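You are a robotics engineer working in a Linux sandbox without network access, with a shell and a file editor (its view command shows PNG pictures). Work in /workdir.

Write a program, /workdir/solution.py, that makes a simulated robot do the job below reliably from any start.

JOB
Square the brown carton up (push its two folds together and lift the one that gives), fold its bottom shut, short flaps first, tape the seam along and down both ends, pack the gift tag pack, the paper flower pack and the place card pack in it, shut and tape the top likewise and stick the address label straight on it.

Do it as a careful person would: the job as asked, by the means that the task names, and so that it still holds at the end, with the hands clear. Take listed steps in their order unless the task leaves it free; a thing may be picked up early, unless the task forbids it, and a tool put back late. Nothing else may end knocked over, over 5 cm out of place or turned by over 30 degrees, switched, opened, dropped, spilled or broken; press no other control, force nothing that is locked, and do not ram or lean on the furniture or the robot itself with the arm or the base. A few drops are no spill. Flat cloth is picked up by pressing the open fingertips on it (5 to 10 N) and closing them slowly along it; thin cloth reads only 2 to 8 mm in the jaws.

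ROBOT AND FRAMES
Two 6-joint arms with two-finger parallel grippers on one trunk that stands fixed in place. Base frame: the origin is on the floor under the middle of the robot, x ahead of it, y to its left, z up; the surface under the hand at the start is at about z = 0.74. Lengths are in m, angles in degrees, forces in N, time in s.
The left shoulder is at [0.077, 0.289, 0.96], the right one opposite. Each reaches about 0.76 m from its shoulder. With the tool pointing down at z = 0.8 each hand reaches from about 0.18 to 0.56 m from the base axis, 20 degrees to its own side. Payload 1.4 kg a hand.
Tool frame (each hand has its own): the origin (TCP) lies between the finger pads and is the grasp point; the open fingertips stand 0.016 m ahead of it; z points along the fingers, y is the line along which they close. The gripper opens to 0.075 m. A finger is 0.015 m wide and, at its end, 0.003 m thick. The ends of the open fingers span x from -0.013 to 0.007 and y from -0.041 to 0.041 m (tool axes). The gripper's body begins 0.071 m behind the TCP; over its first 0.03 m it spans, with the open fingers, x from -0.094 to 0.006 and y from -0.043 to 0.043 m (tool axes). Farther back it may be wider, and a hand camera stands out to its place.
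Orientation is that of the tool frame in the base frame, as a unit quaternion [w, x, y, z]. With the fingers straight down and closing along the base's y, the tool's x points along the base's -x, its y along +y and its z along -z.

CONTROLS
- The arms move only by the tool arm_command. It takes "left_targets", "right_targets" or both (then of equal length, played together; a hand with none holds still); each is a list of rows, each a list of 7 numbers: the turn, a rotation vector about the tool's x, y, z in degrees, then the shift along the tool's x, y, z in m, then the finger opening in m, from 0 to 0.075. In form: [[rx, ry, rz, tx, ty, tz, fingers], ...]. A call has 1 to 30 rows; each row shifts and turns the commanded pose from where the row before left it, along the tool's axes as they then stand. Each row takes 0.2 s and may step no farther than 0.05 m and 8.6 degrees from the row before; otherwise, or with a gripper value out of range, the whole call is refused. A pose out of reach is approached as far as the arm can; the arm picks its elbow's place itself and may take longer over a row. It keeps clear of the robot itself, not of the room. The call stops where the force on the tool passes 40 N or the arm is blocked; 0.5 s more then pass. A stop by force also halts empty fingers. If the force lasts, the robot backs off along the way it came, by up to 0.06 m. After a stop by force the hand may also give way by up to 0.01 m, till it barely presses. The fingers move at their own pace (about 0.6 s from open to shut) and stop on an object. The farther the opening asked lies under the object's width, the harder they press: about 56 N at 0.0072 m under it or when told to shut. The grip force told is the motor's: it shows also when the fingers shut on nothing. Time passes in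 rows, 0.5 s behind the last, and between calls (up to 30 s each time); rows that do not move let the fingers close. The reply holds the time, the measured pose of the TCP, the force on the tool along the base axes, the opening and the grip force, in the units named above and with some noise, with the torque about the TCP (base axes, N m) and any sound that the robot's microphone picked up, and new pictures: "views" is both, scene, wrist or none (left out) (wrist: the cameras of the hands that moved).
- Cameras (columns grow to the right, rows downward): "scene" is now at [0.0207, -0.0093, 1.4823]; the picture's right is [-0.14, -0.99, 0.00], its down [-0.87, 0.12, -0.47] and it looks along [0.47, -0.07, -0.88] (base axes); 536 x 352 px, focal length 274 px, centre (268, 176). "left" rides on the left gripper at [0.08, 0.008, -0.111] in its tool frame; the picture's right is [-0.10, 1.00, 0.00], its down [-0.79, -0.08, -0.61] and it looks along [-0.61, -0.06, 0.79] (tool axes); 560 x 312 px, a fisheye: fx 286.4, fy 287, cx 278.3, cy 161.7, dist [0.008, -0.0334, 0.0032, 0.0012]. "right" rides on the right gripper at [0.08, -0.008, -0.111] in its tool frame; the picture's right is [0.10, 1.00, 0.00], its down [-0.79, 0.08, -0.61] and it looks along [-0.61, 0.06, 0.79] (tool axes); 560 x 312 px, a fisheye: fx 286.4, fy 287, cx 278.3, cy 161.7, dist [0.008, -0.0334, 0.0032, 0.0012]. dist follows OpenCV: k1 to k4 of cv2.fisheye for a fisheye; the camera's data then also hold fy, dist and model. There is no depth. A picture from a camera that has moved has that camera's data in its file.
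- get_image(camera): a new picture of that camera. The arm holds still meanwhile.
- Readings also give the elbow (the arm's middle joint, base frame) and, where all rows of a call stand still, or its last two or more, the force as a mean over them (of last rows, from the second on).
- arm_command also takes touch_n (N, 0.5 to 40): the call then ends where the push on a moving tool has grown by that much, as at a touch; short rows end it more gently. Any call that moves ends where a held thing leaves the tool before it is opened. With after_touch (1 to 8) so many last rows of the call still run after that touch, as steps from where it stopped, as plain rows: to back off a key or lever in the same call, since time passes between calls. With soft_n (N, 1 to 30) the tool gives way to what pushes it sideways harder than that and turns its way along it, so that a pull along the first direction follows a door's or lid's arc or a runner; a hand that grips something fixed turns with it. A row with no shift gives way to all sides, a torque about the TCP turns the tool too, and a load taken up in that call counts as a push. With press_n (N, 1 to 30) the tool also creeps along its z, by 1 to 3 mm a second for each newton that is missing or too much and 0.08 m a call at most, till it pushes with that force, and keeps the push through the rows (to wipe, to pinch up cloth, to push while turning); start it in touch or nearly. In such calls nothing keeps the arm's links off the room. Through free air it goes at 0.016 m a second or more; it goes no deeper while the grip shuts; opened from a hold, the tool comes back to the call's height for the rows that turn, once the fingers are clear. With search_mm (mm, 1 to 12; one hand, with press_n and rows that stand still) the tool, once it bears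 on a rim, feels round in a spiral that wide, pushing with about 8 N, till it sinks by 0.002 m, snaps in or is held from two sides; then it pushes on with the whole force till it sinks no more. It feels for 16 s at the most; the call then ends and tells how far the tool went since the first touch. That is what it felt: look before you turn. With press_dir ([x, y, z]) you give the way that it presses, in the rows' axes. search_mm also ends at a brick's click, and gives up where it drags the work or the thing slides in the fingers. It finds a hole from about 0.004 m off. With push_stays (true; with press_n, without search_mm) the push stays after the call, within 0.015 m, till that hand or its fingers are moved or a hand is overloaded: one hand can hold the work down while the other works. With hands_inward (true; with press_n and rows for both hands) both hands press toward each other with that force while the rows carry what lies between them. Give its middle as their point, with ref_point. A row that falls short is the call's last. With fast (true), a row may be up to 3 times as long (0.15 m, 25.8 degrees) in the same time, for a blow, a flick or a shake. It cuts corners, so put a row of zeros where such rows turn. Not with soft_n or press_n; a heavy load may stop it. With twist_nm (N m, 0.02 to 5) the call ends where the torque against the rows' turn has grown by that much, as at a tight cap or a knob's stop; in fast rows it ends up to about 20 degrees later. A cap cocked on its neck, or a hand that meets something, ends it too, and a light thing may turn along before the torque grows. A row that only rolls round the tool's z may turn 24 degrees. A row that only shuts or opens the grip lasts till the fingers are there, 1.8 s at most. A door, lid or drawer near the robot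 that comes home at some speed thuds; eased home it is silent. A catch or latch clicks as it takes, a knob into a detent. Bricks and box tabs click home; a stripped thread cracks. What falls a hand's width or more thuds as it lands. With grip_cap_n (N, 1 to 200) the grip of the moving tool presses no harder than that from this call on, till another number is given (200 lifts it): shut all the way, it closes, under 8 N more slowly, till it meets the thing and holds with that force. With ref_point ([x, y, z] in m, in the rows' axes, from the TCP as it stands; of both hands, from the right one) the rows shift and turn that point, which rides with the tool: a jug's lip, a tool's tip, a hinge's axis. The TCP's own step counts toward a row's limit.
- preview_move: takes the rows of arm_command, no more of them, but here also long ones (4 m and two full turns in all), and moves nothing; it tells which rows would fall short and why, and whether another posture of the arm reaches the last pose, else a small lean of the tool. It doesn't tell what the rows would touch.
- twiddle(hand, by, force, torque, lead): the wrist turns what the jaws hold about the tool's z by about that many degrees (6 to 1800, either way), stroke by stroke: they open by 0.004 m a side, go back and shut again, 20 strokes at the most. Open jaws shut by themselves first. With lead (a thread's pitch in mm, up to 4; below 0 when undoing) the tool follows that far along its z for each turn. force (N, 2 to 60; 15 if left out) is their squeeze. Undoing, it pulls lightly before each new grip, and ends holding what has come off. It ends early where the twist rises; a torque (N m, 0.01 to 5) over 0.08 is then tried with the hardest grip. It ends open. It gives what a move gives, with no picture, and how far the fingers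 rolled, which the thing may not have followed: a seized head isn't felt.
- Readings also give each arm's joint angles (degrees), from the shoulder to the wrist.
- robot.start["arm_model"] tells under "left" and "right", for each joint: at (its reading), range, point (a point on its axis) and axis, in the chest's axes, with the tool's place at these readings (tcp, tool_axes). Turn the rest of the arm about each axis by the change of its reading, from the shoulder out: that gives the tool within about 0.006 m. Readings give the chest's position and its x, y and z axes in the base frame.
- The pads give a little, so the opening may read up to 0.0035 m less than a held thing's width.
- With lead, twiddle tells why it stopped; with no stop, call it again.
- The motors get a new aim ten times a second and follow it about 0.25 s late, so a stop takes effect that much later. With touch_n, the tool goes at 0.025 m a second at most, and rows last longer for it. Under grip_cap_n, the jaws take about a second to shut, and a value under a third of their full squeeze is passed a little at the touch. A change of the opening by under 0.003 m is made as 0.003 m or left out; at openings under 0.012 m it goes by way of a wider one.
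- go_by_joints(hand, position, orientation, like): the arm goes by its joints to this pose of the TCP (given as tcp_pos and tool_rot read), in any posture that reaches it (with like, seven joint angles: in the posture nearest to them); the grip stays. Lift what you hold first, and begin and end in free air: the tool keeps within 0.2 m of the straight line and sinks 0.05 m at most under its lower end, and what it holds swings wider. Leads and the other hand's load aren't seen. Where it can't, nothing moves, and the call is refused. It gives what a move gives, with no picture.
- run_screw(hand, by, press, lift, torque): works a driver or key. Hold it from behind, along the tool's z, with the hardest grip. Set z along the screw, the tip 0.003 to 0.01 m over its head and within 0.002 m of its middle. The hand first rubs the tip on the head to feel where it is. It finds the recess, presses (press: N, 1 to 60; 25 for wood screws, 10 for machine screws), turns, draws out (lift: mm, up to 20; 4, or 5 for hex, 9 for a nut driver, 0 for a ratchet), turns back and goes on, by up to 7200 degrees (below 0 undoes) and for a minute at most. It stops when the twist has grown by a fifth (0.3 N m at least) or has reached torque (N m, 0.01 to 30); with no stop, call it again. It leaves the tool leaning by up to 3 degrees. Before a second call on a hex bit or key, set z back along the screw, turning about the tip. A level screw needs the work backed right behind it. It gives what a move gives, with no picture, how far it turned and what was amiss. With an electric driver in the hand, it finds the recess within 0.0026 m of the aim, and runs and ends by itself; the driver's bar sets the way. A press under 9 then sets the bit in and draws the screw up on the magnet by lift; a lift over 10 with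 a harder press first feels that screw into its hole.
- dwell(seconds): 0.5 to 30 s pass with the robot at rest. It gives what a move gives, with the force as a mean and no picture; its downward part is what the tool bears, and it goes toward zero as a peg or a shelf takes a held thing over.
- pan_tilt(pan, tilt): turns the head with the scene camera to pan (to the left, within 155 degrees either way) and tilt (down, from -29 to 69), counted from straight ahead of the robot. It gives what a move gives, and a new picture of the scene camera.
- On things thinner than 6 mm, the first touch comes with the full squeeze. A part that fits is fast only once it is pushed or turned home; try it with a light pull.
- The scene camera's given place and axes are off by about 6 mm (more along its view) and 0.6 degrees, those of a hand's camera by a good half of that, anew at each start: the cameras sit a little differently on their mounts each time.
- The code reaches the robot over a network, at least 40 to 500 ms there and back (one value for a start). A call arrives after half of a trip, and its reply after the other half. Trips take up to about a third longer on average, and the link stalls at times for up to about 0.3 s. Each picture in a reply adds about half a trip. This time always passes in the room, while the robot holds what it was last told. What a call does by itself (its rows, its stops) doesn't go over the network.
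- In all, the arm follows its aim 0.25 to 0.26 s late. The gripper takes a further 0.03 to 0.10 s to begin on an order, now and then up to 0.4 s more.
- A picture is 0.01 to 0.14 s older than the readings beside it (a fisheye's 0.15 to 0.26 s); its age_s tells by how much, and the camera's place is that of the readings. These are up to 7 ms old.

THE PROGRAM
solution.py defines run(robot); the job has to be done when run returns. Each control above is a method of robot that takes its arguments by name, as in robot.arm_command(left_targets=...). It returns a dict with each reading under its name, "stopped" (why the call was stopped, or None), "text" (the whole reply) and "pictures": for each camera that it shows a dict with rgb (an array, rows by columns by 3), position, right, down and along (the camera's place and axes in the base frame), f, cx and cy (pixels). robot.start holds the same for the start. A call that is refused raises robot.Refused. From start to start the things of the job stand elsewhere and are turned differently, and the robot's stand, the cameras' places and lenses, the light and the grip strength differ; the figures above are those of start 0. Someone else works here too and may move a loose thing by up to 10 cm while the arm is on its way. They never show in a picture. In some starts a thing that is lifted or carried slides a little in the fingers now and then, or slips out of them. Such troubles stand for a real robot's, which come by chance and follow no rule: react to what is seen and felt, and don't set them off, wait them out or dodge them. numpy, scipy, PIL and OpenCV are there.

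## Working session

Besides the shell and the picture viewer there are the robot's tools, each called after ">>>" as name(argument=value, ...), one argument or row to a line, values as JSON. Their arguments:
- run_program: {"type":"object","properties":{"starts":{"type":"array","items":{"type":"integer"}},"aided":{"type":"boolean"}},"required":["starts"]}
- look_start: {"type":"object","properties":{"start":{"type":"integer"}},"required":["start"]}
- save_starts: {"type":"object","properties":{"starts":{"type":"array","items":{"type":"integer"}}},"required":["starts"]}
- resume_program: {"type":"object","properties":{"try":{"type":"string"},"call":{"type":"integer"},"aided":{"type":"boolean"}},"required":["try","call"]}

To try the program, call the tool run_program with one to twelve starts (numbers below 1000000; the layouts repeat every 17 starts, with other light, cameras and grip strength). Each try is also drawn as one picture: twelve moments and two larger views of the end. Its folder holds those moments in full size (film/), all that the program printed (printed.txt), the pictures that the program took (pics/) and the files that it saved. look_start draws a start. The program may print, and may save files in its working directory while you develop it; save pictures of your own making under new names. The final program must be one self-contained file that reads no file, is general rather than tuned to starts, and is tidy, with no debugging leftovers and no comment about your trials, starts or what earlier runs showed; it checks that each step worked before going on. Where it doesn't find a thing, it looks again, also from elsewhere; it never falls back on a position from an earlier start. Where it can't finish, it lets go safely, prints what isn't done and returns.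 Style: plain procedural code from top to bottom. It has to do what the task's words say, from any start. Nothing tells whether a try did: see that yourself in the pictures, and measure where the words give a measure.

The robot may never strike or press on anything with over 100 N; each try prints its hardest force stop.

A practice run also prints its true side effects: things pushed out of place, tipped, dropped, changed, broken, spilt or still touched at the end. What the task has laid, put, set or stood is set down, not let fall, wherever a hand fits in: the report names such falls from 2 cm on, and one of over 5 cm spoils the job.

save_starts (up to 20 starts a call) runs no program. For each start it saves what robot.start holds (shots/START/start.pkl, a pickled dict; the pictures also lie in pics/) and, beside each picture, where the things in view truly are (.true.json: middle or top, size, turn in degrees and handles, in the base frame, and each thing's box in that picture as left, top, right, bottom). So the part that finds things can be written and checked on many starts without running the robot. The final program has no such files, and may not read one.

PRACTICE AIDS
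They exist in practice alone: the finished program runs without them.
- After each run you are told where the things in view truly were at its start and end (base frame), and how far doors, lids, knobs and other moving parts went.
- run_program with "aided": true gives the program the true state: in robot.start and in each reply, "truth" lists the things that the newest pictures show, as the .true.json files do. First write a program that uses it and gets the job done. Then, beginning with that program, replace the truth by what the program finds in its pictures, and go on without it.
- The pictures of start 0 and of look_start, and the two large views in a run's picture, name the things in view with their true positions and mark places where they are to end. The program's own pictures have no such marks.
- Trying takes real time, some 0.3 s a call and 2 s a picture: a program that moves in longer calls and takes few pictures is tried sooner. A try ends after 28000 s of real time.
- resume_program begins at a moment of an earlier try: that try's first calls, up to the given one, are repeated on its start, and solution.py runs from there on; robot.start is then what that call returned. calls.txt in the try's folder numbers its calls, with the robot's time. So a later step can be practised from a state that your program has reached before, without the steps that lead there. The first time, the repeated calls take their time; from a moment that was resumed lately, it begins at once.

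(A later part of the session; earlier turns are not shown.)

```bash
cd /workdir && cat src/h_fold.py && cat src/i_tape.py
```

```text
# ---------------------------------------------------------------- squaring the carton and folding its flaps

def squaring_place():
    """The nearest place where both hands can work on the flat carton. It lies well to the right: a later move that way would skew it."""
    v = WHERE['flat carton']
    return vec(np.clip(v[0], 0.41, 0.44), min(v[1], -0.245), np.clip(v[2], -4, 4))


def find_flat_carton():
    travel(**{h: (flat(WHERE['flat carton'], 0.92) + vec(-0.07, SIDE[h] * 0.3, 0), rot(Y, -20) @ DOWN, []) for h in HANDS})
    if not locate('flat carton', look('scene'), WHERE['flat carton'], 0.13, np.arange(-36, 37, 6)):
        find_again('flat carton')
        note('flat carton', np.r_[WHERE['flat carton'][:2], wrap(WHERE['flat carton'][2], 180)])


def line_up():
    """Slides the flat carton under two fingertips to where it can be squared."""
    def goal(h, v, up, down=0.0, pull=NOTHING):
        s = SIDE[h]
        return tip(flat(v, 0.751 - 0.002 * s + up) + rot(Z, v[2]) @ Y * s * 0.12, rot(X, -s * 20) @ rot(Y, lean) @ DOWN, pull - Z * down)
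    for _ in range(4):
        v, wanted = WHERE['flat carton'], squaring_place()
        if np.all(np.abs(wanted - v) < (0.02, 0.02, 6)):
            return
        lean = 8 if wanted[0] > v[0] + 0.01 else -12
        travel(grip=0.0, **{h: goal(h, v, 0.05) for h in HANDS})
        if not has_moved('flat carton', model_of('flat carton')):
            pull = {h: 3 * unit(goal(h, wanted, 0)[0] - goal(h, v, 0)[0]) for h in HANDS}
            both(goal, [(v, 0.016)], step=0.018)
            both(goal, [(v, 0), (v, 0, 4), (v, 0, 8)], step=0.008)
            go(**{h: [goal(h, v + (wanted - v) * t, 0, 8, pull[h]) for t in (0.1, 0.4, 0.7, 1)] for h in HANDS}, step=0.012)
            both(goal, [(wanted, 0), (wanted, 0.05)], step=0.02)
            note('flat carton', wanted)
        find_flat_carton()
    raise Trouble('the flat carton does not slide')


def flex(height, push):
    """Pushes the folds together and lifts the right one half way, once. Tells whether it gave.

    A flat carton gives only to a push along the plane between its layers. So the left fingers' corner rests on the table,
    and the right fingers' corner is set at this height above it."""
    corner = {h: vec(0.006, -SIDE[h] * 0.003, 0.016) for h in HANDS}
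    level = dict.fromkeys(HANDS, TABLE)
    v = WHERE['flat carton']
    W = rot(Z, v[2])

    def goal(h, out, up=None, angle=2.0, force=0.0):
        s = SIDE[h]
        R = W @ rot(X, -s * 22) @ rot(Y, -20) @ DOWN
        if h == 'left':
            y, z = 0.185 + max(out, 0.006), 0.002 if up is None else up
        else:
            y, z = -0.035 - 0.15 * cos(angle) - out, 0.15 * (sin(angle) - sin(2)) + (height if up is None else up)
        at = flat(v, level[h] + z) + W @ Y * (y - s * 0.0003 * force)
        return at - R @ corner[h], R, [(W @ vec(0, -s * force, -0.12 * force * (s > 0)), corner[h])]

    def place(h):
        return pose(h)[0] + pose(h)[1] @ corner[h]

    def span():
        return np.linalg.norm(place('left') - place('right'))
    travel(grip=0.0, **{h: goal(h, 0.014, 0.045) for h in HANDS})
    if has_moved('flat carton', model_of('flat carton')):
        return False
    both(goal, [(0.014, 0.014)], step=0.016)
    both(goal, [(0.014, -0.005)], step=0.0065)
    S['level'] = {h: place(h)[2] + 0.28 * (place(h)[2] - TABLE + 0.005) - 0.0022 for h in HANDS}
    level.update(S['level'])
    both(goal, [(0.014, 0.012), (0.007, 0.012), (0.007,)], step=0.007)
    level['right'] += S['level']['right'] + height - place('right')[2]
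    both(goal, [(-0.008,), (-0.008, None, 2, 5)], step=0.005)
    gave = False
    if span() > 0.353:
        both(goal, [(-0.006, None, *w) for w in ((2, push), (8, push), (14, push - 2), (22, 12), (32, 8), (46, 5))], step=0.01)
        gave = 0.33 < span() < 0.355
        if gave:
            call('dwell', seconds=3)
        both(goal, [(-0.006, None, angle, 4) for angle in (32, 18, 6)], step=0.016)
    pushed = (place('left') - flat(v)) @ W @ Y - 0.185
    both(goal, [(0.016, 0.013), (0.016, 0.05)], step=0.016)
    note('flat carton', v + flat(W @ Y * pushed))
    return gave


def ease_creases():
    for height, push in ((0.0105, 19), (0.009, 22), (0.0105, 22), (0.012, 22), (0.0105, 24), (0.0075, 24)):
        find_flat_carton()
        line_up()
        if flex(height, push):
            S['stance'] = 'lying'
            note_carton(np.r_[WHERE['flat carton'], -82, np.zeros(8)])
            del ROOM['flat carton']
            return
    raise Trouble('neither fold of the carton gives')


def square():
    """Pushes the folds together, lifts the right one and folds it well over, since it springs back."""
    def at(y, z):
        v = WHERE['carton']
        return flat(v, z) + rot(Z, v[2]) @ Y * (0.106 - 0.075 * sin(v[3]) + y)

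    def hand(y, z, lean, fy=0, fz=0):
        W = rot(Z, WHERE['carton'][2])
        return tip(at(y, z), W @ rot(X, lean) @ rot(Y, -20) @ DOWN, W @ vec(0, fy, fz))

    def lifter(angle, lean, fy, fz, shift=0.0, deep=0.012):
        return hand(shift - 0.213 - 0.152 * cos(angle) + deep * sin(lean) - 0.004 * cos(lean),
                    0.744 + 0.152 * sin(angle) - deep * cos(lean) - 0.004 * sin(lean), lean, fy, fz)
    if WHERE['carton'][3] > -7:
        return
    approach(lambda h: hand(0.018, 0.79, -20) if h == 'left' else hand(-0.385, 0.79, 3))
    shift = np.clip(WHERE['flat carton'][1] + 0.125 - at(0, 0)[1], -0.055, 0)
    for shear in (-65, -45, -25, 0):
        foresee('lying', np.r_[at(shift * (shear > -30) - 0.111 + 0.075 * sin(shear), 0)[:2], WHERE['carton'][2], shear, np.zeros(8)])
    left, right = (S['level'][h] + 0.003 for h in HANDS)
    go(left=[hand(0.018, left + 0.01, -20)], right=[hand(-0.385, right + 0.01, 3)], step=0.02)
    go(left=[hand(0.016, left + 0.001, -20), hand(0.005, left, -20, -3, -3), hand(0.005, left, -20, -12, -6)],
       right=[hand(-0.383, right + 0.001, 3), hand(-0.374, right + 0.001, 3, 3), hand(-0.367, right + 0.001, 3, 14, -1)], step=0.007)
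    go(left=[hand(0.005, left + up, -20, fy, fz) for up, fy, fz in ((0, -12, -6), (0, -10, -6), (0.001, -6, -4), (0.002, -3, -2),
                                                                    (0.004, -2, 0), (0.009, -2, 0), (0.017, -2, 0))],
       right=[lifter(9, 3, 14, -1, deep=0.008)] + [lifter(*w, -1) for w in ((16, 3, 12), (30, 0, 8), (45, -5, 4), (60, -15, 3),
                                                                             (72, -22, 3), (84, -30, 3))], step=0.012)
    go(left=[hand(0.005 + shift, 0.76, -25, -3), hand(0.007 + shift, 0.756, -35, -1)],
       right=[lifter(84, -30, 2, -1, shift), lifter(98, -40, 3, -8, shift)], step=0.012)
    go(left=[hand(0.02 + shift, 0.82, -25), hand(0.06 + shift, 0.89, -25), hand(0.215 + shift, 0.94, -25)])
    go(right=[lifter(angle, -35, 1, -4, shift) for angle in (115, 128, 138)], step=0.012)
    call('dwell', seconds=11)
    go(right=[lifter(angle, -30, 0, -1, shift) for angle in (120, 105, 90)]
       + [hand(-0.25 + shift, 0.91, -25), hand(-0.3 + shift, 0.94, -10)], step=0.015)
    watch()
    if WHERE['carton'][3] < -7:
        raise Trouble('the carton does not stay square')


def stand_up():
    """Pinches the upper flap that faces the robot and stands the carton on its far end, at the working spot."""
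    def pinch(hinge, heading, slope, back=0.0):
        F = rot(Z, heading) @ rot(Y, slope)
        z = F @ rot(Z, -10) @ X
        return hinge - F[:, 0] * (0.052 + back), frame(z, np.cross(-F[:, 2], z)), []

    def before(h, lower, back):
        W = rot(Z, WHERE['carton'][2])
        return pinch(flat(WHERE['carton'], 0.894) - W @ (X * HEIGHT / 2 + lower * vec(0.012, 0, 0.022)), WHERE['carton'][2], 35, back)

    def tipped(angle, slope, lift=0.0, back=0.0):
        edge = S['spot'] + vec(-0.075, 0, TABLE + lift)
        return pinch(edge + rot(Y, angle) @ vec(-HEIGHT - (0.004 if taped else FLAP), 0, 0.15), 0, slope, back)
    if S['stance'] != 'lying':
        return
    taped = len(WHERE['carton']) == 8
    S['spot'] = working_spot(-0.21, 0.2) if taped else working_spot()
    if not 0.385 < WHERE['carton'][0] < 0.5:
        slide_to_spot()
    travel(left=AWAY['left'])
    approach(before, 0.3, 0.07, grip=0.07, hands=['right'])
    go(right=[before('right', 1, 0.04), before('right', 1, 0)], step=0.02)
    go(right=[before('right', 0, 0)], grip=0.0, hold=3, step=0.01)
    if gap('right') < 0.001:
        raise Trouble('the flap is not in the fingers')
    foresee('lying', np.r_[S['spot'][:2] - (0.06, 0), 0, WHERE['carton'][3:]])
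    foresee('upright' if taped else 'on its flaps', np.r_[S['spot'][:2], 0, WHERE['carton'][3:]])
    aloft = flat(WHERE['carton'], 0.94 if taped else 0.978) - X * 0.02
    go(right=[pinch(aloft, WHERE['carton'][2], 62), tipped(68, 75, 0.028)], step=0.016)
    go(right=[tipped(68, 75), tipped(78, 76), tipped(90, 76)], step=0.012)
    fingers('right', 0.05)
    go(right=[tipped(90, 65, back=0.055)], step=0.02)
    watch()
    if S['stance'] == 'lying':
        raise Trouble('the carton does not stand')


RAMPS = {'left': rot(X, -45) @ rot(Y, -35) @ rot(Z, -90) @ DOWN, 'right': rot(X, 46) @ rot(Y, -4) @ DOWN}


def spread_long_flaps():
    """Bends the long flaps outward, out of the short ones' way, by pressing the fingers' slopes on their edges."""
    def goal(h, angle, out=0, down=0, up=0.0):
        (rim, W), s = carton(), SIDE[h]
        return tip(rim + W @ vec(-s * (0.051 + FLAP * sin(angle)), s * 0.02, FLAP * cos(angle) - 0.012 + up),
                   W @ RAMPS[h], W @ vec(-s * out, 0, -down))
    if WHERE['carton'][LONG].max() < -6:
        return
    approach(goal, 0, 0, 0, 0.045)
    foresee_flaps(LONG, -12)
    both(goal, [(0, 0, 0, 0.005), (0, 1, 1), (10, 2.5, 5), (20, 3, 6), (28, 3, 6)], step=0.008, hold=10)
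    both(goal, [(10,), (0,), (0, 0, 0, 0.05)], step=0.015)
    watch()
    if WHERE['carton'][LONG].max() > 1:
        raise Trouble('a long flap leans inward')


def spread_short_flaps():
    """Bends the short flaps outward, out of the hand's way."""
    def goal(h, angle, out=0, down=0, up=0.0):
        (rim, W), s = carton(), SIDE[h]
        return tip(rim + W @ vec(0, s * (0.087 + FLAP * sin(angle)), FLAP * cos(angle) - 0.02 + up),
                   W @ rot(X, -s * 45) @ rot(Z, -s * 90) @ DOWN, W @ vec(0, s * out, -down))
    if WHERE['carton'][SHORT].max() < -12:
        return
    approach(goal, 0, 0, 0, 0.05)
    foresee_flaps(SHORT, -24)
    both(goal, [(0, 0, 0, 0.005), (0, 1, 1), (10, 2, 3), (25, 2, 4), (45, 2, 4)], step=0.01, hold=10)
    both(goal, [(20,), (0,), (0, 0, 0, 0.05)], step=0.02)
    watch()
    if WHERE['carton'][SHORT].max() > -5:
        raise Trouble('a short flap stays in the way')


def fold_short_flaps():
    """Folds the short flaps far into the carton and holds them there, so that they spring back to about level."""
    def goal(h, angle, radius=0.058, out=0.0, force=0.0):
        (rim, W), s = carton(), SIDE[h]
        return tip(rim + W @ (vec(0, s * 0.108, -0.004) + rot(X, s * angle) @ vec(0, s * (0.004 + out), radius)),
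                   W @ rot(Y, -12) @ rot(X, -s * np.interp(angle, (0, 90, 150), (48, 37, 26))) @ rot(Z, -s * 90) @ DOWN,
                   W @ rot(X, s * angle) @ Y * -s * force)
    approach(goal, 0, 0.11, 0.06)
    foresee_flaps(SHORT, 88)
    both(goal, [(0, 0.045, 0.06), (0, 0.05, 0.03)], step=0.02)
    both(goal, [(0, 0.05)] + [(angle, 0.058, 0, 3.5) for angle in range(15, 151, 15)], step=0.01)
    call('dwell', seconds=6)
    depth = carton()[0][2] - max(fingertips(h)[2] for h in HANDS)
    print('depth %.3f' % depth, end=' ')  #dev
    both(goal, [(110,), (90,), (70,), (50,), (20, 0.1, 0.03)], step=0.015)
    watch()
    if depth < 0.02 or WHERE['carton'][SHORT].min() < 55:
        raise Trouble('a short flap does not fold')


def fold_long_flaps():
    """Folds the long flaps shut and holds them there. They spring back to about 50 degrees."""
    def goal(h, angle, inward=0, down=0, up=0.0):
        (rim, W), s = carton(), SIDE[h]
        angle = min(0, WHERE['carton'][LONG][HANDS.index(h)]) if angle is None else angle
        u = FLAP * sin(angle) - 0.025
        v = max(FLAP * cos(angle) - 0.008, u * cos(angle) / max(sin(angle), 1e-3) + 0.003)
        return tip(rim + W @ vec(s * (FLAP - u), s * 0.035, v + up), W @ RAMPS[h], W @ vec(-s * inward, 0, -down))
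    approach(goal, None, 0, 0, 0.035)
    foresee_flaps(LONG, 52)
    both(goal, [(None, 0, 0, 0.005), (None, 1, 1), (10, 2.5, 6), (20, 3, 8)], step=0.008)
    both(goal, [(32, 3, 8), (45, 2, 7), (60, 1, 7), (75, 0.5, 7), (90, 0, 8)], step=0.01)
    call('dwell', seconds=8)
    height = max(fingertips(h)[2] for h in HANDS) - carton()[0][2]
    print('height %.3f' % height, end=' ')  #dev
    both(goal, [(75,), (60,), (50,), (45, 0, 0, 0.04)], step=0.015)
    watch()
    if height > 0.018 or WHERE['carton'][LONG].min() < 30:
        raise Trouble('a long flap does not fold')


def open_up():
    straighten(20)
    spread_long_flaps()
    spread_short_flaps()


def fold_shut():
    straighten(20)
    if WHERE['carton'][LONG].max() < 35:
        spread_long_flaps()
        fold_short_flaps()
    fold_long_flaps()
    S['strips'] = [0, 0]


# ---------------------------------------------------------------- the tape gun

# A grip is the tool's place and axes in the gun's frame, and how far it slants across the handle.
TAPING_GRIP = (HANDLE, frame(-Z, X), 0)
ROLLING_GRIP = (vec(-0.215, 0.033, -0.005), rot(Y, -45) @ DOWN, 0)
MOVING_GRIPS = [(vec(min(-0.215, lean / 1000 - 0.2), 0.033, 0.003 if slant else -0.005),
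                 rot(X, slant) @ rot(Y, -lean) @ rot(Z, flip) @ DOWN, slant)
                for slant in (0, -20, 20, -35, 35, -50)
                for lean, flip in ((0, 0), (10, 0), (20, 0), (30, 0), (38, 0), (15, 180), (0, 180), (-15, 180), (-30, 180), (-40, 180))]


def gun_goal(roller, axes, force=None, weight=4.0):
    """The right hand's goal that has the gun's roller at a place, pushing with that force."""
    at, R, _ = S['gun grip']
    return roller + axes @ at, axes @ R, [(f, (point - at) @ R) for f, point in ((force, NOTHING), (Z * weight, ROLL)) if np.any(f)]


def lying(v, up=0.0):
    """The roller's place and the axes of the gun that lies at v."""
    return flat(v, GUN_HEIGHT + up) - rot(Z, v[2]) @ GUN_MIDDLE, rot(Z, v[2])


def at_handle(grip, v, back=0.0):
    """The right hand's goal at the handle of the lying gun, or that far before it."""
    (at, R, slant), (roller, G) = grip, lying(v)
    return roller + G @ (at + rot(X, slant) @ Z * back), G @ R, []


def roller():
    """Where the gun's roller is, and the gun's axes."""
    (p, R), (at, G, _) = pose('right'), S['gun grip']
    return p - R @ G.T @ at, R @ G.T


def swing_gun(to, axes):
    start, first = roller()
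    v = rotvec(first.T @ axes)
    go(right=[gun_goal(start + (to - start) * t, first @ turn(v * t)) for t in np.linspace(0.1, 1, 10)], step=0.04)
< truncated lines 309-339 >
...grip=0.052 if slants else 0.06)
        fingers('right', 0.0, hold=4 if slants else 2, squeeze=8 if slants else 200)
        if 0.017 < gap('right') < (0.045 if slants else 0.027):
            S.setdefault('gun home', WHERE['gun'])
            S['gun grip'], S['held']['right'] = grip, 'gun'
            del ROOM['gun']
            if not slants:
                go(right=[gun_goal(*lying(WHERE['gun'], 0.04))], step=0.02)
            return
        fingers('right', 0.06)
        go(right=[at_handle(grip, WHERE['gun'], 0.1)])
    raise Trouble('the tape gun cannot be gripped')


def lay_gun(v):
    """Carries the gun to a place and lays it down. In a slanting grip it is only dragged there."""
    grip = S['gun grip']
    if grip[2]:
        go(right=[at_handle(grip, v)], step=0.015)
    else:
        go(right=[gun_goal(*lying(v, 0.04))], step=0.035)
        go(right=[gun_goal(*lying(v, 0.008)), at_handle(grip, v)], step=0.014)
    let_go('right', 0.052 if grip[2] else 0.06)
    note('gun', v)
    go(right=[at_handle(grip, v, 0.09)])


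def topple_gun(v):
    """Pushes the gun that stands on its roll over onto its flat side. The fingertips rise with the roll's face."""
    def goal(R, out, up):
        return tip(flat(v, TABLE + up) - way * (0.027 + finger_stands_out(R, way, 0.02) + out), R)

    def handiness(R):
        return min(8, ease('right', goal(R, 0.02, 0.068), 0.0), leeway(ik('right', *goal(R, -0.06, 0.116)[:2]))) + 3 * R[:, 2] @ way
    way = -rot(Z, v[2]) @ Y
    R = max((aimed(azimuth, tilt, roll) for tilt in (55, 40, 20) for azimuth in range(-120, 31, 15) for roll in (0, 90, -90)),
            key=handiness)
    travel(grip=0.0, right=goal(R, 0.03, 0.13))
    go(right=[goal(R, 0.02, 0.068)], step=0.02)
    go(right=[goal(R, -0.045, 0.114), goal(R, -0.06, 0.116), goal(R, -0.03, 0.17)], step=0.01)


def roll_gun_over():
    """Turns the upturned gun over in the hand till it leans toward its flat side, and lets it sink there."""
    carry_gun(parking_place())
    take_gun([ROLLING_GRIP])
    axes = rot(Z, -12) @ rot(Y, 43) @ rot(X, 124)
    place = vec(0.47, -0.51, TABLE + 0.063) - axes @ (GUN_MIDDLE + GUN_MIDDLE - ROLL)
    swing_gun(place + Z * 0.025, axes)
    go(right=[gun_goal(place, axes)], step=0.008)
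    let_go('right', 0.06)
    p, R = pose('right')
    go(right=[(p - R[:, 2] * 0.06, R, []), (p - R[:, 2] * 0.07 + Z * 0.06, R, [])], step=0.012)
    ROOM['gun'] = [(vec(0.45, -0.55, TABLE), np.eye(3), vec(0.12, 0.12, 0.11))]


def drag_gun(to):
    """Slides the gun a part of the way to a place, under the fingertips."""
    def handiness(R):
        q = np.array([ik('right', *tip(p, R)[:2]) for p in (start + Z * 0.05, start, end)])
        return min(20, 5 * leeway(q), 1000 * room_gap('right', q, 0.0, ['gun']).min()) - 10 * R[2, 2]
    S.setdefault('gun home', WHERE['gun'])
    start, way = flat(WHERE['gun'], GUN_HEIGHT + 0.027), flat(to - WHERE['gun'])
    end = start + unit(way) * min(0.12, np.linalg.norm(way))
    R = max((aimed(azimuth, tilt) for tilt in (0, 15, 30, 45) for azimuth in range(-90, 31, 15)), key=handiness)
    travel(grip=0.0, right=tip(start + Z * 0.05, R))
    drag('right', R, start, end)
    note('gun', WHERE['gun'] + end - start)


def sight_gun(pic, seen, reach, turns):
    """Adds what a picture shows to the place and the score of each stance, and notes the gun in the best one."""
    def model(v):
        return placed(gun_parts(stance, (pic['at'] - flat(v, GUN_HEIGHT)) @ rot(Z, v[2])), v)
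    if 'carton' in WHERE:
        pic['free'] *= paint(pic, carton_model(WHERE['carton'])) == 0
    for stance, (guess, score) in seen.items():
        v, sure = sight(model, pic, guess, reach, turns, 0)
        if sure and v[0] < 0.74:
            seen[stance] = (v, score + sure)
    S['gun stance'] = max(seen, key=lambda stance: seen[stance][1])
    note('gun', seen[S['gun stance']][0])
    return seen[S['gun stance']][1] > 0


def find_fallen_gun():
    travel(**AWAY)
    seen = dict.fromkeys(GUN_STANCES, (vec(0.48, -0.55, 0), 0))
    found = sight_gun(turn_head(-40, 56), seen, 0.3, every_turn('gun'))
    turn_head(*HEAD)
    if not found:
        find_again('gun')
        seen = dict.fromkeys(GUN_STANCES, (WHERE['gun'], 0))
    sight_gun(look_along('right', flat(WHERE['gun'], GUN_HEIGHT), vec(0.4, -0.2, -0.9)), seen, 0.08, np.arange(-30, 31, 7.5))


def right_gun():
    """Finds the gun wherever it has fallen, brings its handle within reach and turns it the right way up."""
    for _ in range(9):
        find_fallen_gun()
        v, parking = WHERE['gun'], parking_place()
        if S['gun stance'] not in ('flat', 'upturned'):
            topple_gun(v)
        elif np.linalg.norm(v[:2] - parking[:2]) > 0.05 and max(grip_ease(grip) for grip in MOVING_GRIPS if not grip[2]) < 0:
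            drag_gun(parking)
        elif S['gun stance'] == 'upturned':
            roll_gun_over()
        else:
            return
    raise Trouble('the tape gun does not get the right way up')


def carry_gun(to):
    for _ in range(5):
        if np.linalg.norm(WHERE['gun'][:2] - to[:2]) < 0.025 and abs(wrap(WHERE['gun'][2] - to[2])) < 10:
            return
        take_gun(MOVING_GRIPS, to)
        lay_gun(to)
        find_again('gun', ['right'])
    raise Trouble('the tape gun does not get to its place')


def move_gun(to):
    if S['attempt']:
        right_gun()
    carry_gun(to)


def park_gun():
    S['parking'] = parking_place()
    move_gun(S['parking'])


def put_gun_back():
    move_gun(S.get('gun home', WHERE['gun']))


# ---------------------------------------------------------------- taping

def holding_seam(up, down=0.0):
    """The left hand's goal with a fingertip on each long flap, near the seam's left end."""
    rim, W = carton()
    return tip(rim + W @ Y * 0.07 + Z * up, W @ rot(X, -48) @ rot(Z, -90) @ DOWN, -Z * down)


def backing(out=0.0, up=0.0, force=0.0):
    """The left hand's goal with its fingertips on the left end wall."""
    rim, W = carton()
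    return tip(rim + W @ vec(0, 0.117 + out, up - 0.03), W @ rot(Y, -12) @ rot(X, -40) @ DOWN, -W @ Y * force)


def lay_strip():
    """Holds the long flaps shut and tapes the seam from beyond its middle to the right end and down that wall."""
    def roll(*stages, step=0.01, **other):
        go(right=[gun_goal(rim + W @ (drift + (0, y, z)), axes, W @ vec(0, *force)) for y, z, force in stages], step=step, **other)
        trace((roller()[0] - rim) @ W - drift * Z)  #dev
        return (roller()[0] - rim) @ W - drift * Z

    def steer(*stages, **options):
        drift[0] -= roll(*stages, **options)[0]
    approach(lambda h: holding_seam(0.08), grip=0.052, hands=['left'])
    go(left=[holding_seam(*w) for w in ((0.04, 2), (0.02, 8), (0.003, 13))], step=0.012)
    rim, W = carton()
    axes, drift = frame(-W @ X, W @ vec(0, 0.105, -1)), np.zeros(3)
    top, end = 0.0155, -0.126
    S['parking'] = parking_place()
    take_gun([TAPING_GRIP])
    swing_gun(rim + W @ vec(0, -0.22, 0.055), axes)
    steer((-0.02, 0.05, (0, 0)), step=0.03)
    foresee_flaps(LONG, 90)
    for _ in range(3):
        z = roll((0, top - 0.016, (0, 0)))[2]
        drift[2] += z - top
        if z > top - 0.01:
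            break
    steer((0, top, (0, -7)), (0.03, top, (0, -7)))
    steer((-0.04, top, (-1.5, -7)))
    steer((-0.1, top, (-1.5, -7)))
    go(left=[holding_seam(0.012), holding_seam(0.035), backing(0.02, 0.055), backing(0.014)], grip=0.0, step=0.025)
    # The empty carton yields sideways under the roller. Each further strip goes down the wall a little to one side.
    drift[0] += 0.01 * ((S['stance'] == 'on its flaps') + (0, 1, -1, 0)[S['strips'][0]])
    roll((-0.112, top, (0, -6)), (-0.124, top - 0.006, (0, -2.5)), (-0.132, -0.008, (0, -0.5)), left=[backing()])
    push = 9.5 + 1.5 * S['strips'][0]
    for z, down in ((-0.016, 0), (-0.058, 1), (-0.008, -1)):
        roll((end, z, (push, -down)), left=[backing(force=push - 1)], step=0.008)
    S['strips'][0] += 1
    roll((end - 0.012, -0.008, (0, 0)), (-0.23, 0.055, (0, 0)), left=[backing(0.004), backing(0.03, 0.06)], step=0.025)
    swing_gun(*lying(S['parking'], 0.045))
    lay_gun(S['parking'])


def tape_shows(pics, points, across):
    """Whether the pictures show tape at these points of the carton: they are warmer in colour than the card to their sides."""
    rim, W = carton()
    more = []
    for pic in pics:
        pixels = project(pic, rim + (points[:, None] + np.outer((-0.046, -0.038, -0.006, 0.006, 0.038, 0.046), X)) @ W.T)
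        warm, free = sample(pic['warm'], pixels), sample(pic['free'], pixels).min(1) > 0.99
        facing = (pic['at'] - rim - points @ W.T) @ W @ across > 0.06
        more.append(np.where(free & facing, warm[:, 2:4].mean(1) - np.median(warm[:, [0, 1, 4, 5]], axis=1), -1))
    if np.sort(np.max(more, 0))[0] < 0.18: print('tape', np.sort(np.max(more, 0) * 100).round().astype(int)[[0, 1, -1]], end=' ')  #dev
    return np.mean(np.max(more, 0) > 0.1) > 0.9


def half_is_taped():
    """Tape has to show on the top and on the end wall. Where the light hides it, three strips and flaps that stay shut will do."""
    pics = watch()
    if S['strips'][0] >= 3:
        return WHERE['carton'][LONG].min() > 75
    rim, W = carton()
    top, wall = np.outer(np.linspace(0.01, -0.105, 12), Y) + Z * 0.003, np.outer(np.linspace(-0.008, -0.04, 5), Z) - Y * 0.114
    if tape_shows(pics, top, Z) and tape_shows(pics, wall, -Y):
        return True
    pics.append(look_along('right', rim + W @ wall[2], W @ vec(0, 0.9, -0.4)))
    return tape_shows(pics, top, Z) and tape_shows(pics, wall, -Y)


def tape_right_half():
    move_gun(S['parking'])
    while not (S['strips'][0] and half_is_taped()):
        if S['strips'][0] > 3:
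            raise Trouble('the tape does not stick')
        straighten()
        lay_strip()


# ---------------------------------------------------------------- turning the carton

def aimed(azimuth, tilt, roll=0):
    """The tool's axes when it leans from straight down toward a heading; unrolled, its camera is underneath."""
    return rot(Z, azimuth) @ rot(Y, -tilt) @ rot(Z, roll) @ DOWN


def finger_stands_out(R, way, depth):
    """How far the shut fingers reach from their tips in a level direction, within that height above the tips."""
    ends = np.array([(x, y, 0) for x in (-0.009, 0.006) for y in (-0.003, 0.003)])
    roots = np.array([(x, y, -0.087) for x in (-0.095, 0.006) for y in (-0.026, 0.026)])
    points = np.vstack([ends + (roots - ends) * t for t in np.linspace(0, 1, 30)]) @ R.T
    return (points[points[:, 2] <= depth] @ way).max()


def push_round(contact, normal, wanted):
    """Turns the carton to the wanted heading with two fingertips on opposite walls, and brings it to the working spot."""
    def goal(h, t, out=0.0, up=0.0):
        (rim, _), s = carton(), SIDE[h]
        W = rot(Z, WHERE['carton'][2] + wrap(wanted - WHERE['carton'][2], 360) * t)
        outward = W @ normal * s
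        R = aimed(-62, 48) if h == 'left' else aimed(65, 40)
        at = rim + flat(S['spot'] - rim) * t + W @ contact * s + Z * (up - 0.02)
        return tip(at + outward * (finger_stands_out(R, -outward, 0.022) + out), R)
    approach(goal, 0, 0.016, 0.05)
    for t in (0.33, 0.67, 1):
        v = WHERE['carton']
        foresee(S['stance'], np.r_[v[:2] + (S['spot'][:2] - v[:2]) * t, v[2] + wrap(wanted - v[2]) * t, v[3:]])
    both(goal, [(0, 0.016), (0,)], step=0.015)
    both(goal, [(t,) for t in np.linspace(0.1, 1, 10)], step=0.018)
    both(goal, [(1, 0.018), (1, 0.022, 0.065)], step=0.02)
    watch(turns=(-16, -8, 0, 8, 16))


def rename_ends():
    """Counts the carton's ends the other way round."""
    v = WHERE['carton'].copy()
    v[2] = wrap(v[2] + 180)
    v[4:] = v[4:].reshape(-1, 2)[:, ::-1].ravel()
    note_carton(v)
    S['strips'].reverse()


def straighten(within=7):
    """Turns the carton till its seam runs from left to right, and keeps it near the working spot."""
    for _ in range(5):
        heading = WHERE['carton'][2]
        astray = np.linalg.norm(WHERE['carton'][:2] - S['spot'][:2]) > 0.045
        if abs(heading) < within and not astray:
            return
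        if abs(heading) < (25 * astray if WHERE['carton'][LONG].min() > 30 else 50):
            slide_to_spot()
        elif abs(heading) > 40:
            push_round(vec(math.copysign(0.052, heading), 0.114, 0), Y, 0)
        else:
            push_round(vec(-0.079, math.copysign(0.082, heading), 0) * math.copysign(1, heading), -X * math.copysign(1, heading), 0)
    raise Trouble('the carton does not turn')


def half_turn():
    """Turns the taped half of the seam to the left."""
    S['spot'] = working_spot()
    for _ in range(6):
        if not S['strips'][0]:
            return straighten()
        if WHERE['carton'][2] < -85:
            rename_ends()
        else:
            push_round(vec(-0.079, 0.082, 0), -X, -102)
    raise Trouble('the carton does not turn')


def clasp(h, part, angle, x, z, out=0.0, force=0.0):
    """A hand's goal with its fingertips on an end wall, that part of the way to the working spot. The hand rolls with the angle."""
    v, s = WHERE['carton'], SIDE[h]
    W = rot(Z, v[2] * (1 - part))
    R = rot(Y, angle - 55) @ rot(X, -58) @ rot(Z, 20) if h == 'left' else rot(Y, 0.55 * angle - 70) @ rot(X, 42) @ rot(Z, -45)
    return tip(flat(v) + (S['spot'] - flat(v)) * part + W @ vec(x, s * (0.117 + out), z), R @ DOWN, force * (0.03 * Z - s * W @ Y))


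def slide_to_spot():
    """Slides the carton to the working spot between the fingertips."""
    z = STANCES[S['stance']][0] + 0.015
    approach(clasp, 0, 45, 0, z + 0.05, 0.035)
    foresee(S['stance'], np.r_[S['spot'][:2], 0, WHERE['carton'][3:]])
    both(clasp, [(0, 45, 0, z, 0.012)], step=0.02)
    both(clasp, [(0, 45, 0, z, 0, 1), (0, 45, 0, z, 0, 8), (1, 45, 0, z, 0, 8)], step=0.01)
    both(clasp, [(1, 45, 0, z), (1, 45, 0, z, 0.02), (1, 45, 0, z + 0.05, 0.04)], step=0.015)
    watch()


def tip_over():
    """Clasps the carton's end walls near the robot and lifts it, so that it swings over and lies with its open end to the robot."""
    if S['stance'] != 'on its flaps':
        return
    straighten()
    S['spot'] = flat((0.425, working_spot(-0.21, 0.2)[1]))
    approach(clasp, 0, 0, -0.046, 0.87, 0.035)
    for stance in ('upright', 'lying'):
        foresee(stance, np.r_[S['spot'][:2], np.zeros(6)])
    both(clasp, [(0, 0, -0.046, 0.84, 0.012)], step=0.02)
    both(clasp, [(0, 0, -0.046, 0.84, 0, 1), (0, 0, -0.046, 0.84, 0, 16)], step=0.008)
    both(clasp, [(*w, 0, 16) for w in ((0.1, 15, -0.038, 0.872), (0.3, 30, -0.025, 0.893), (0.6, 45, -0.012, 0.905), (0.9, 60, 0, 0.906),
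                                       (1, 80, -0.004, 0.886), (1, 90, -0.014, 0.862))], step=0.012)
    both(clasp, [(1, 90, -0.014, 0.866), (1, 90, -0.014, 0.868, 0.02), (1, 60, -0.03, 0.92, 0.04)], step=0.015)
    watch()
    if S['stance'] == 'on its flaps':
        raise Trouble('the carton does not tip over')
```

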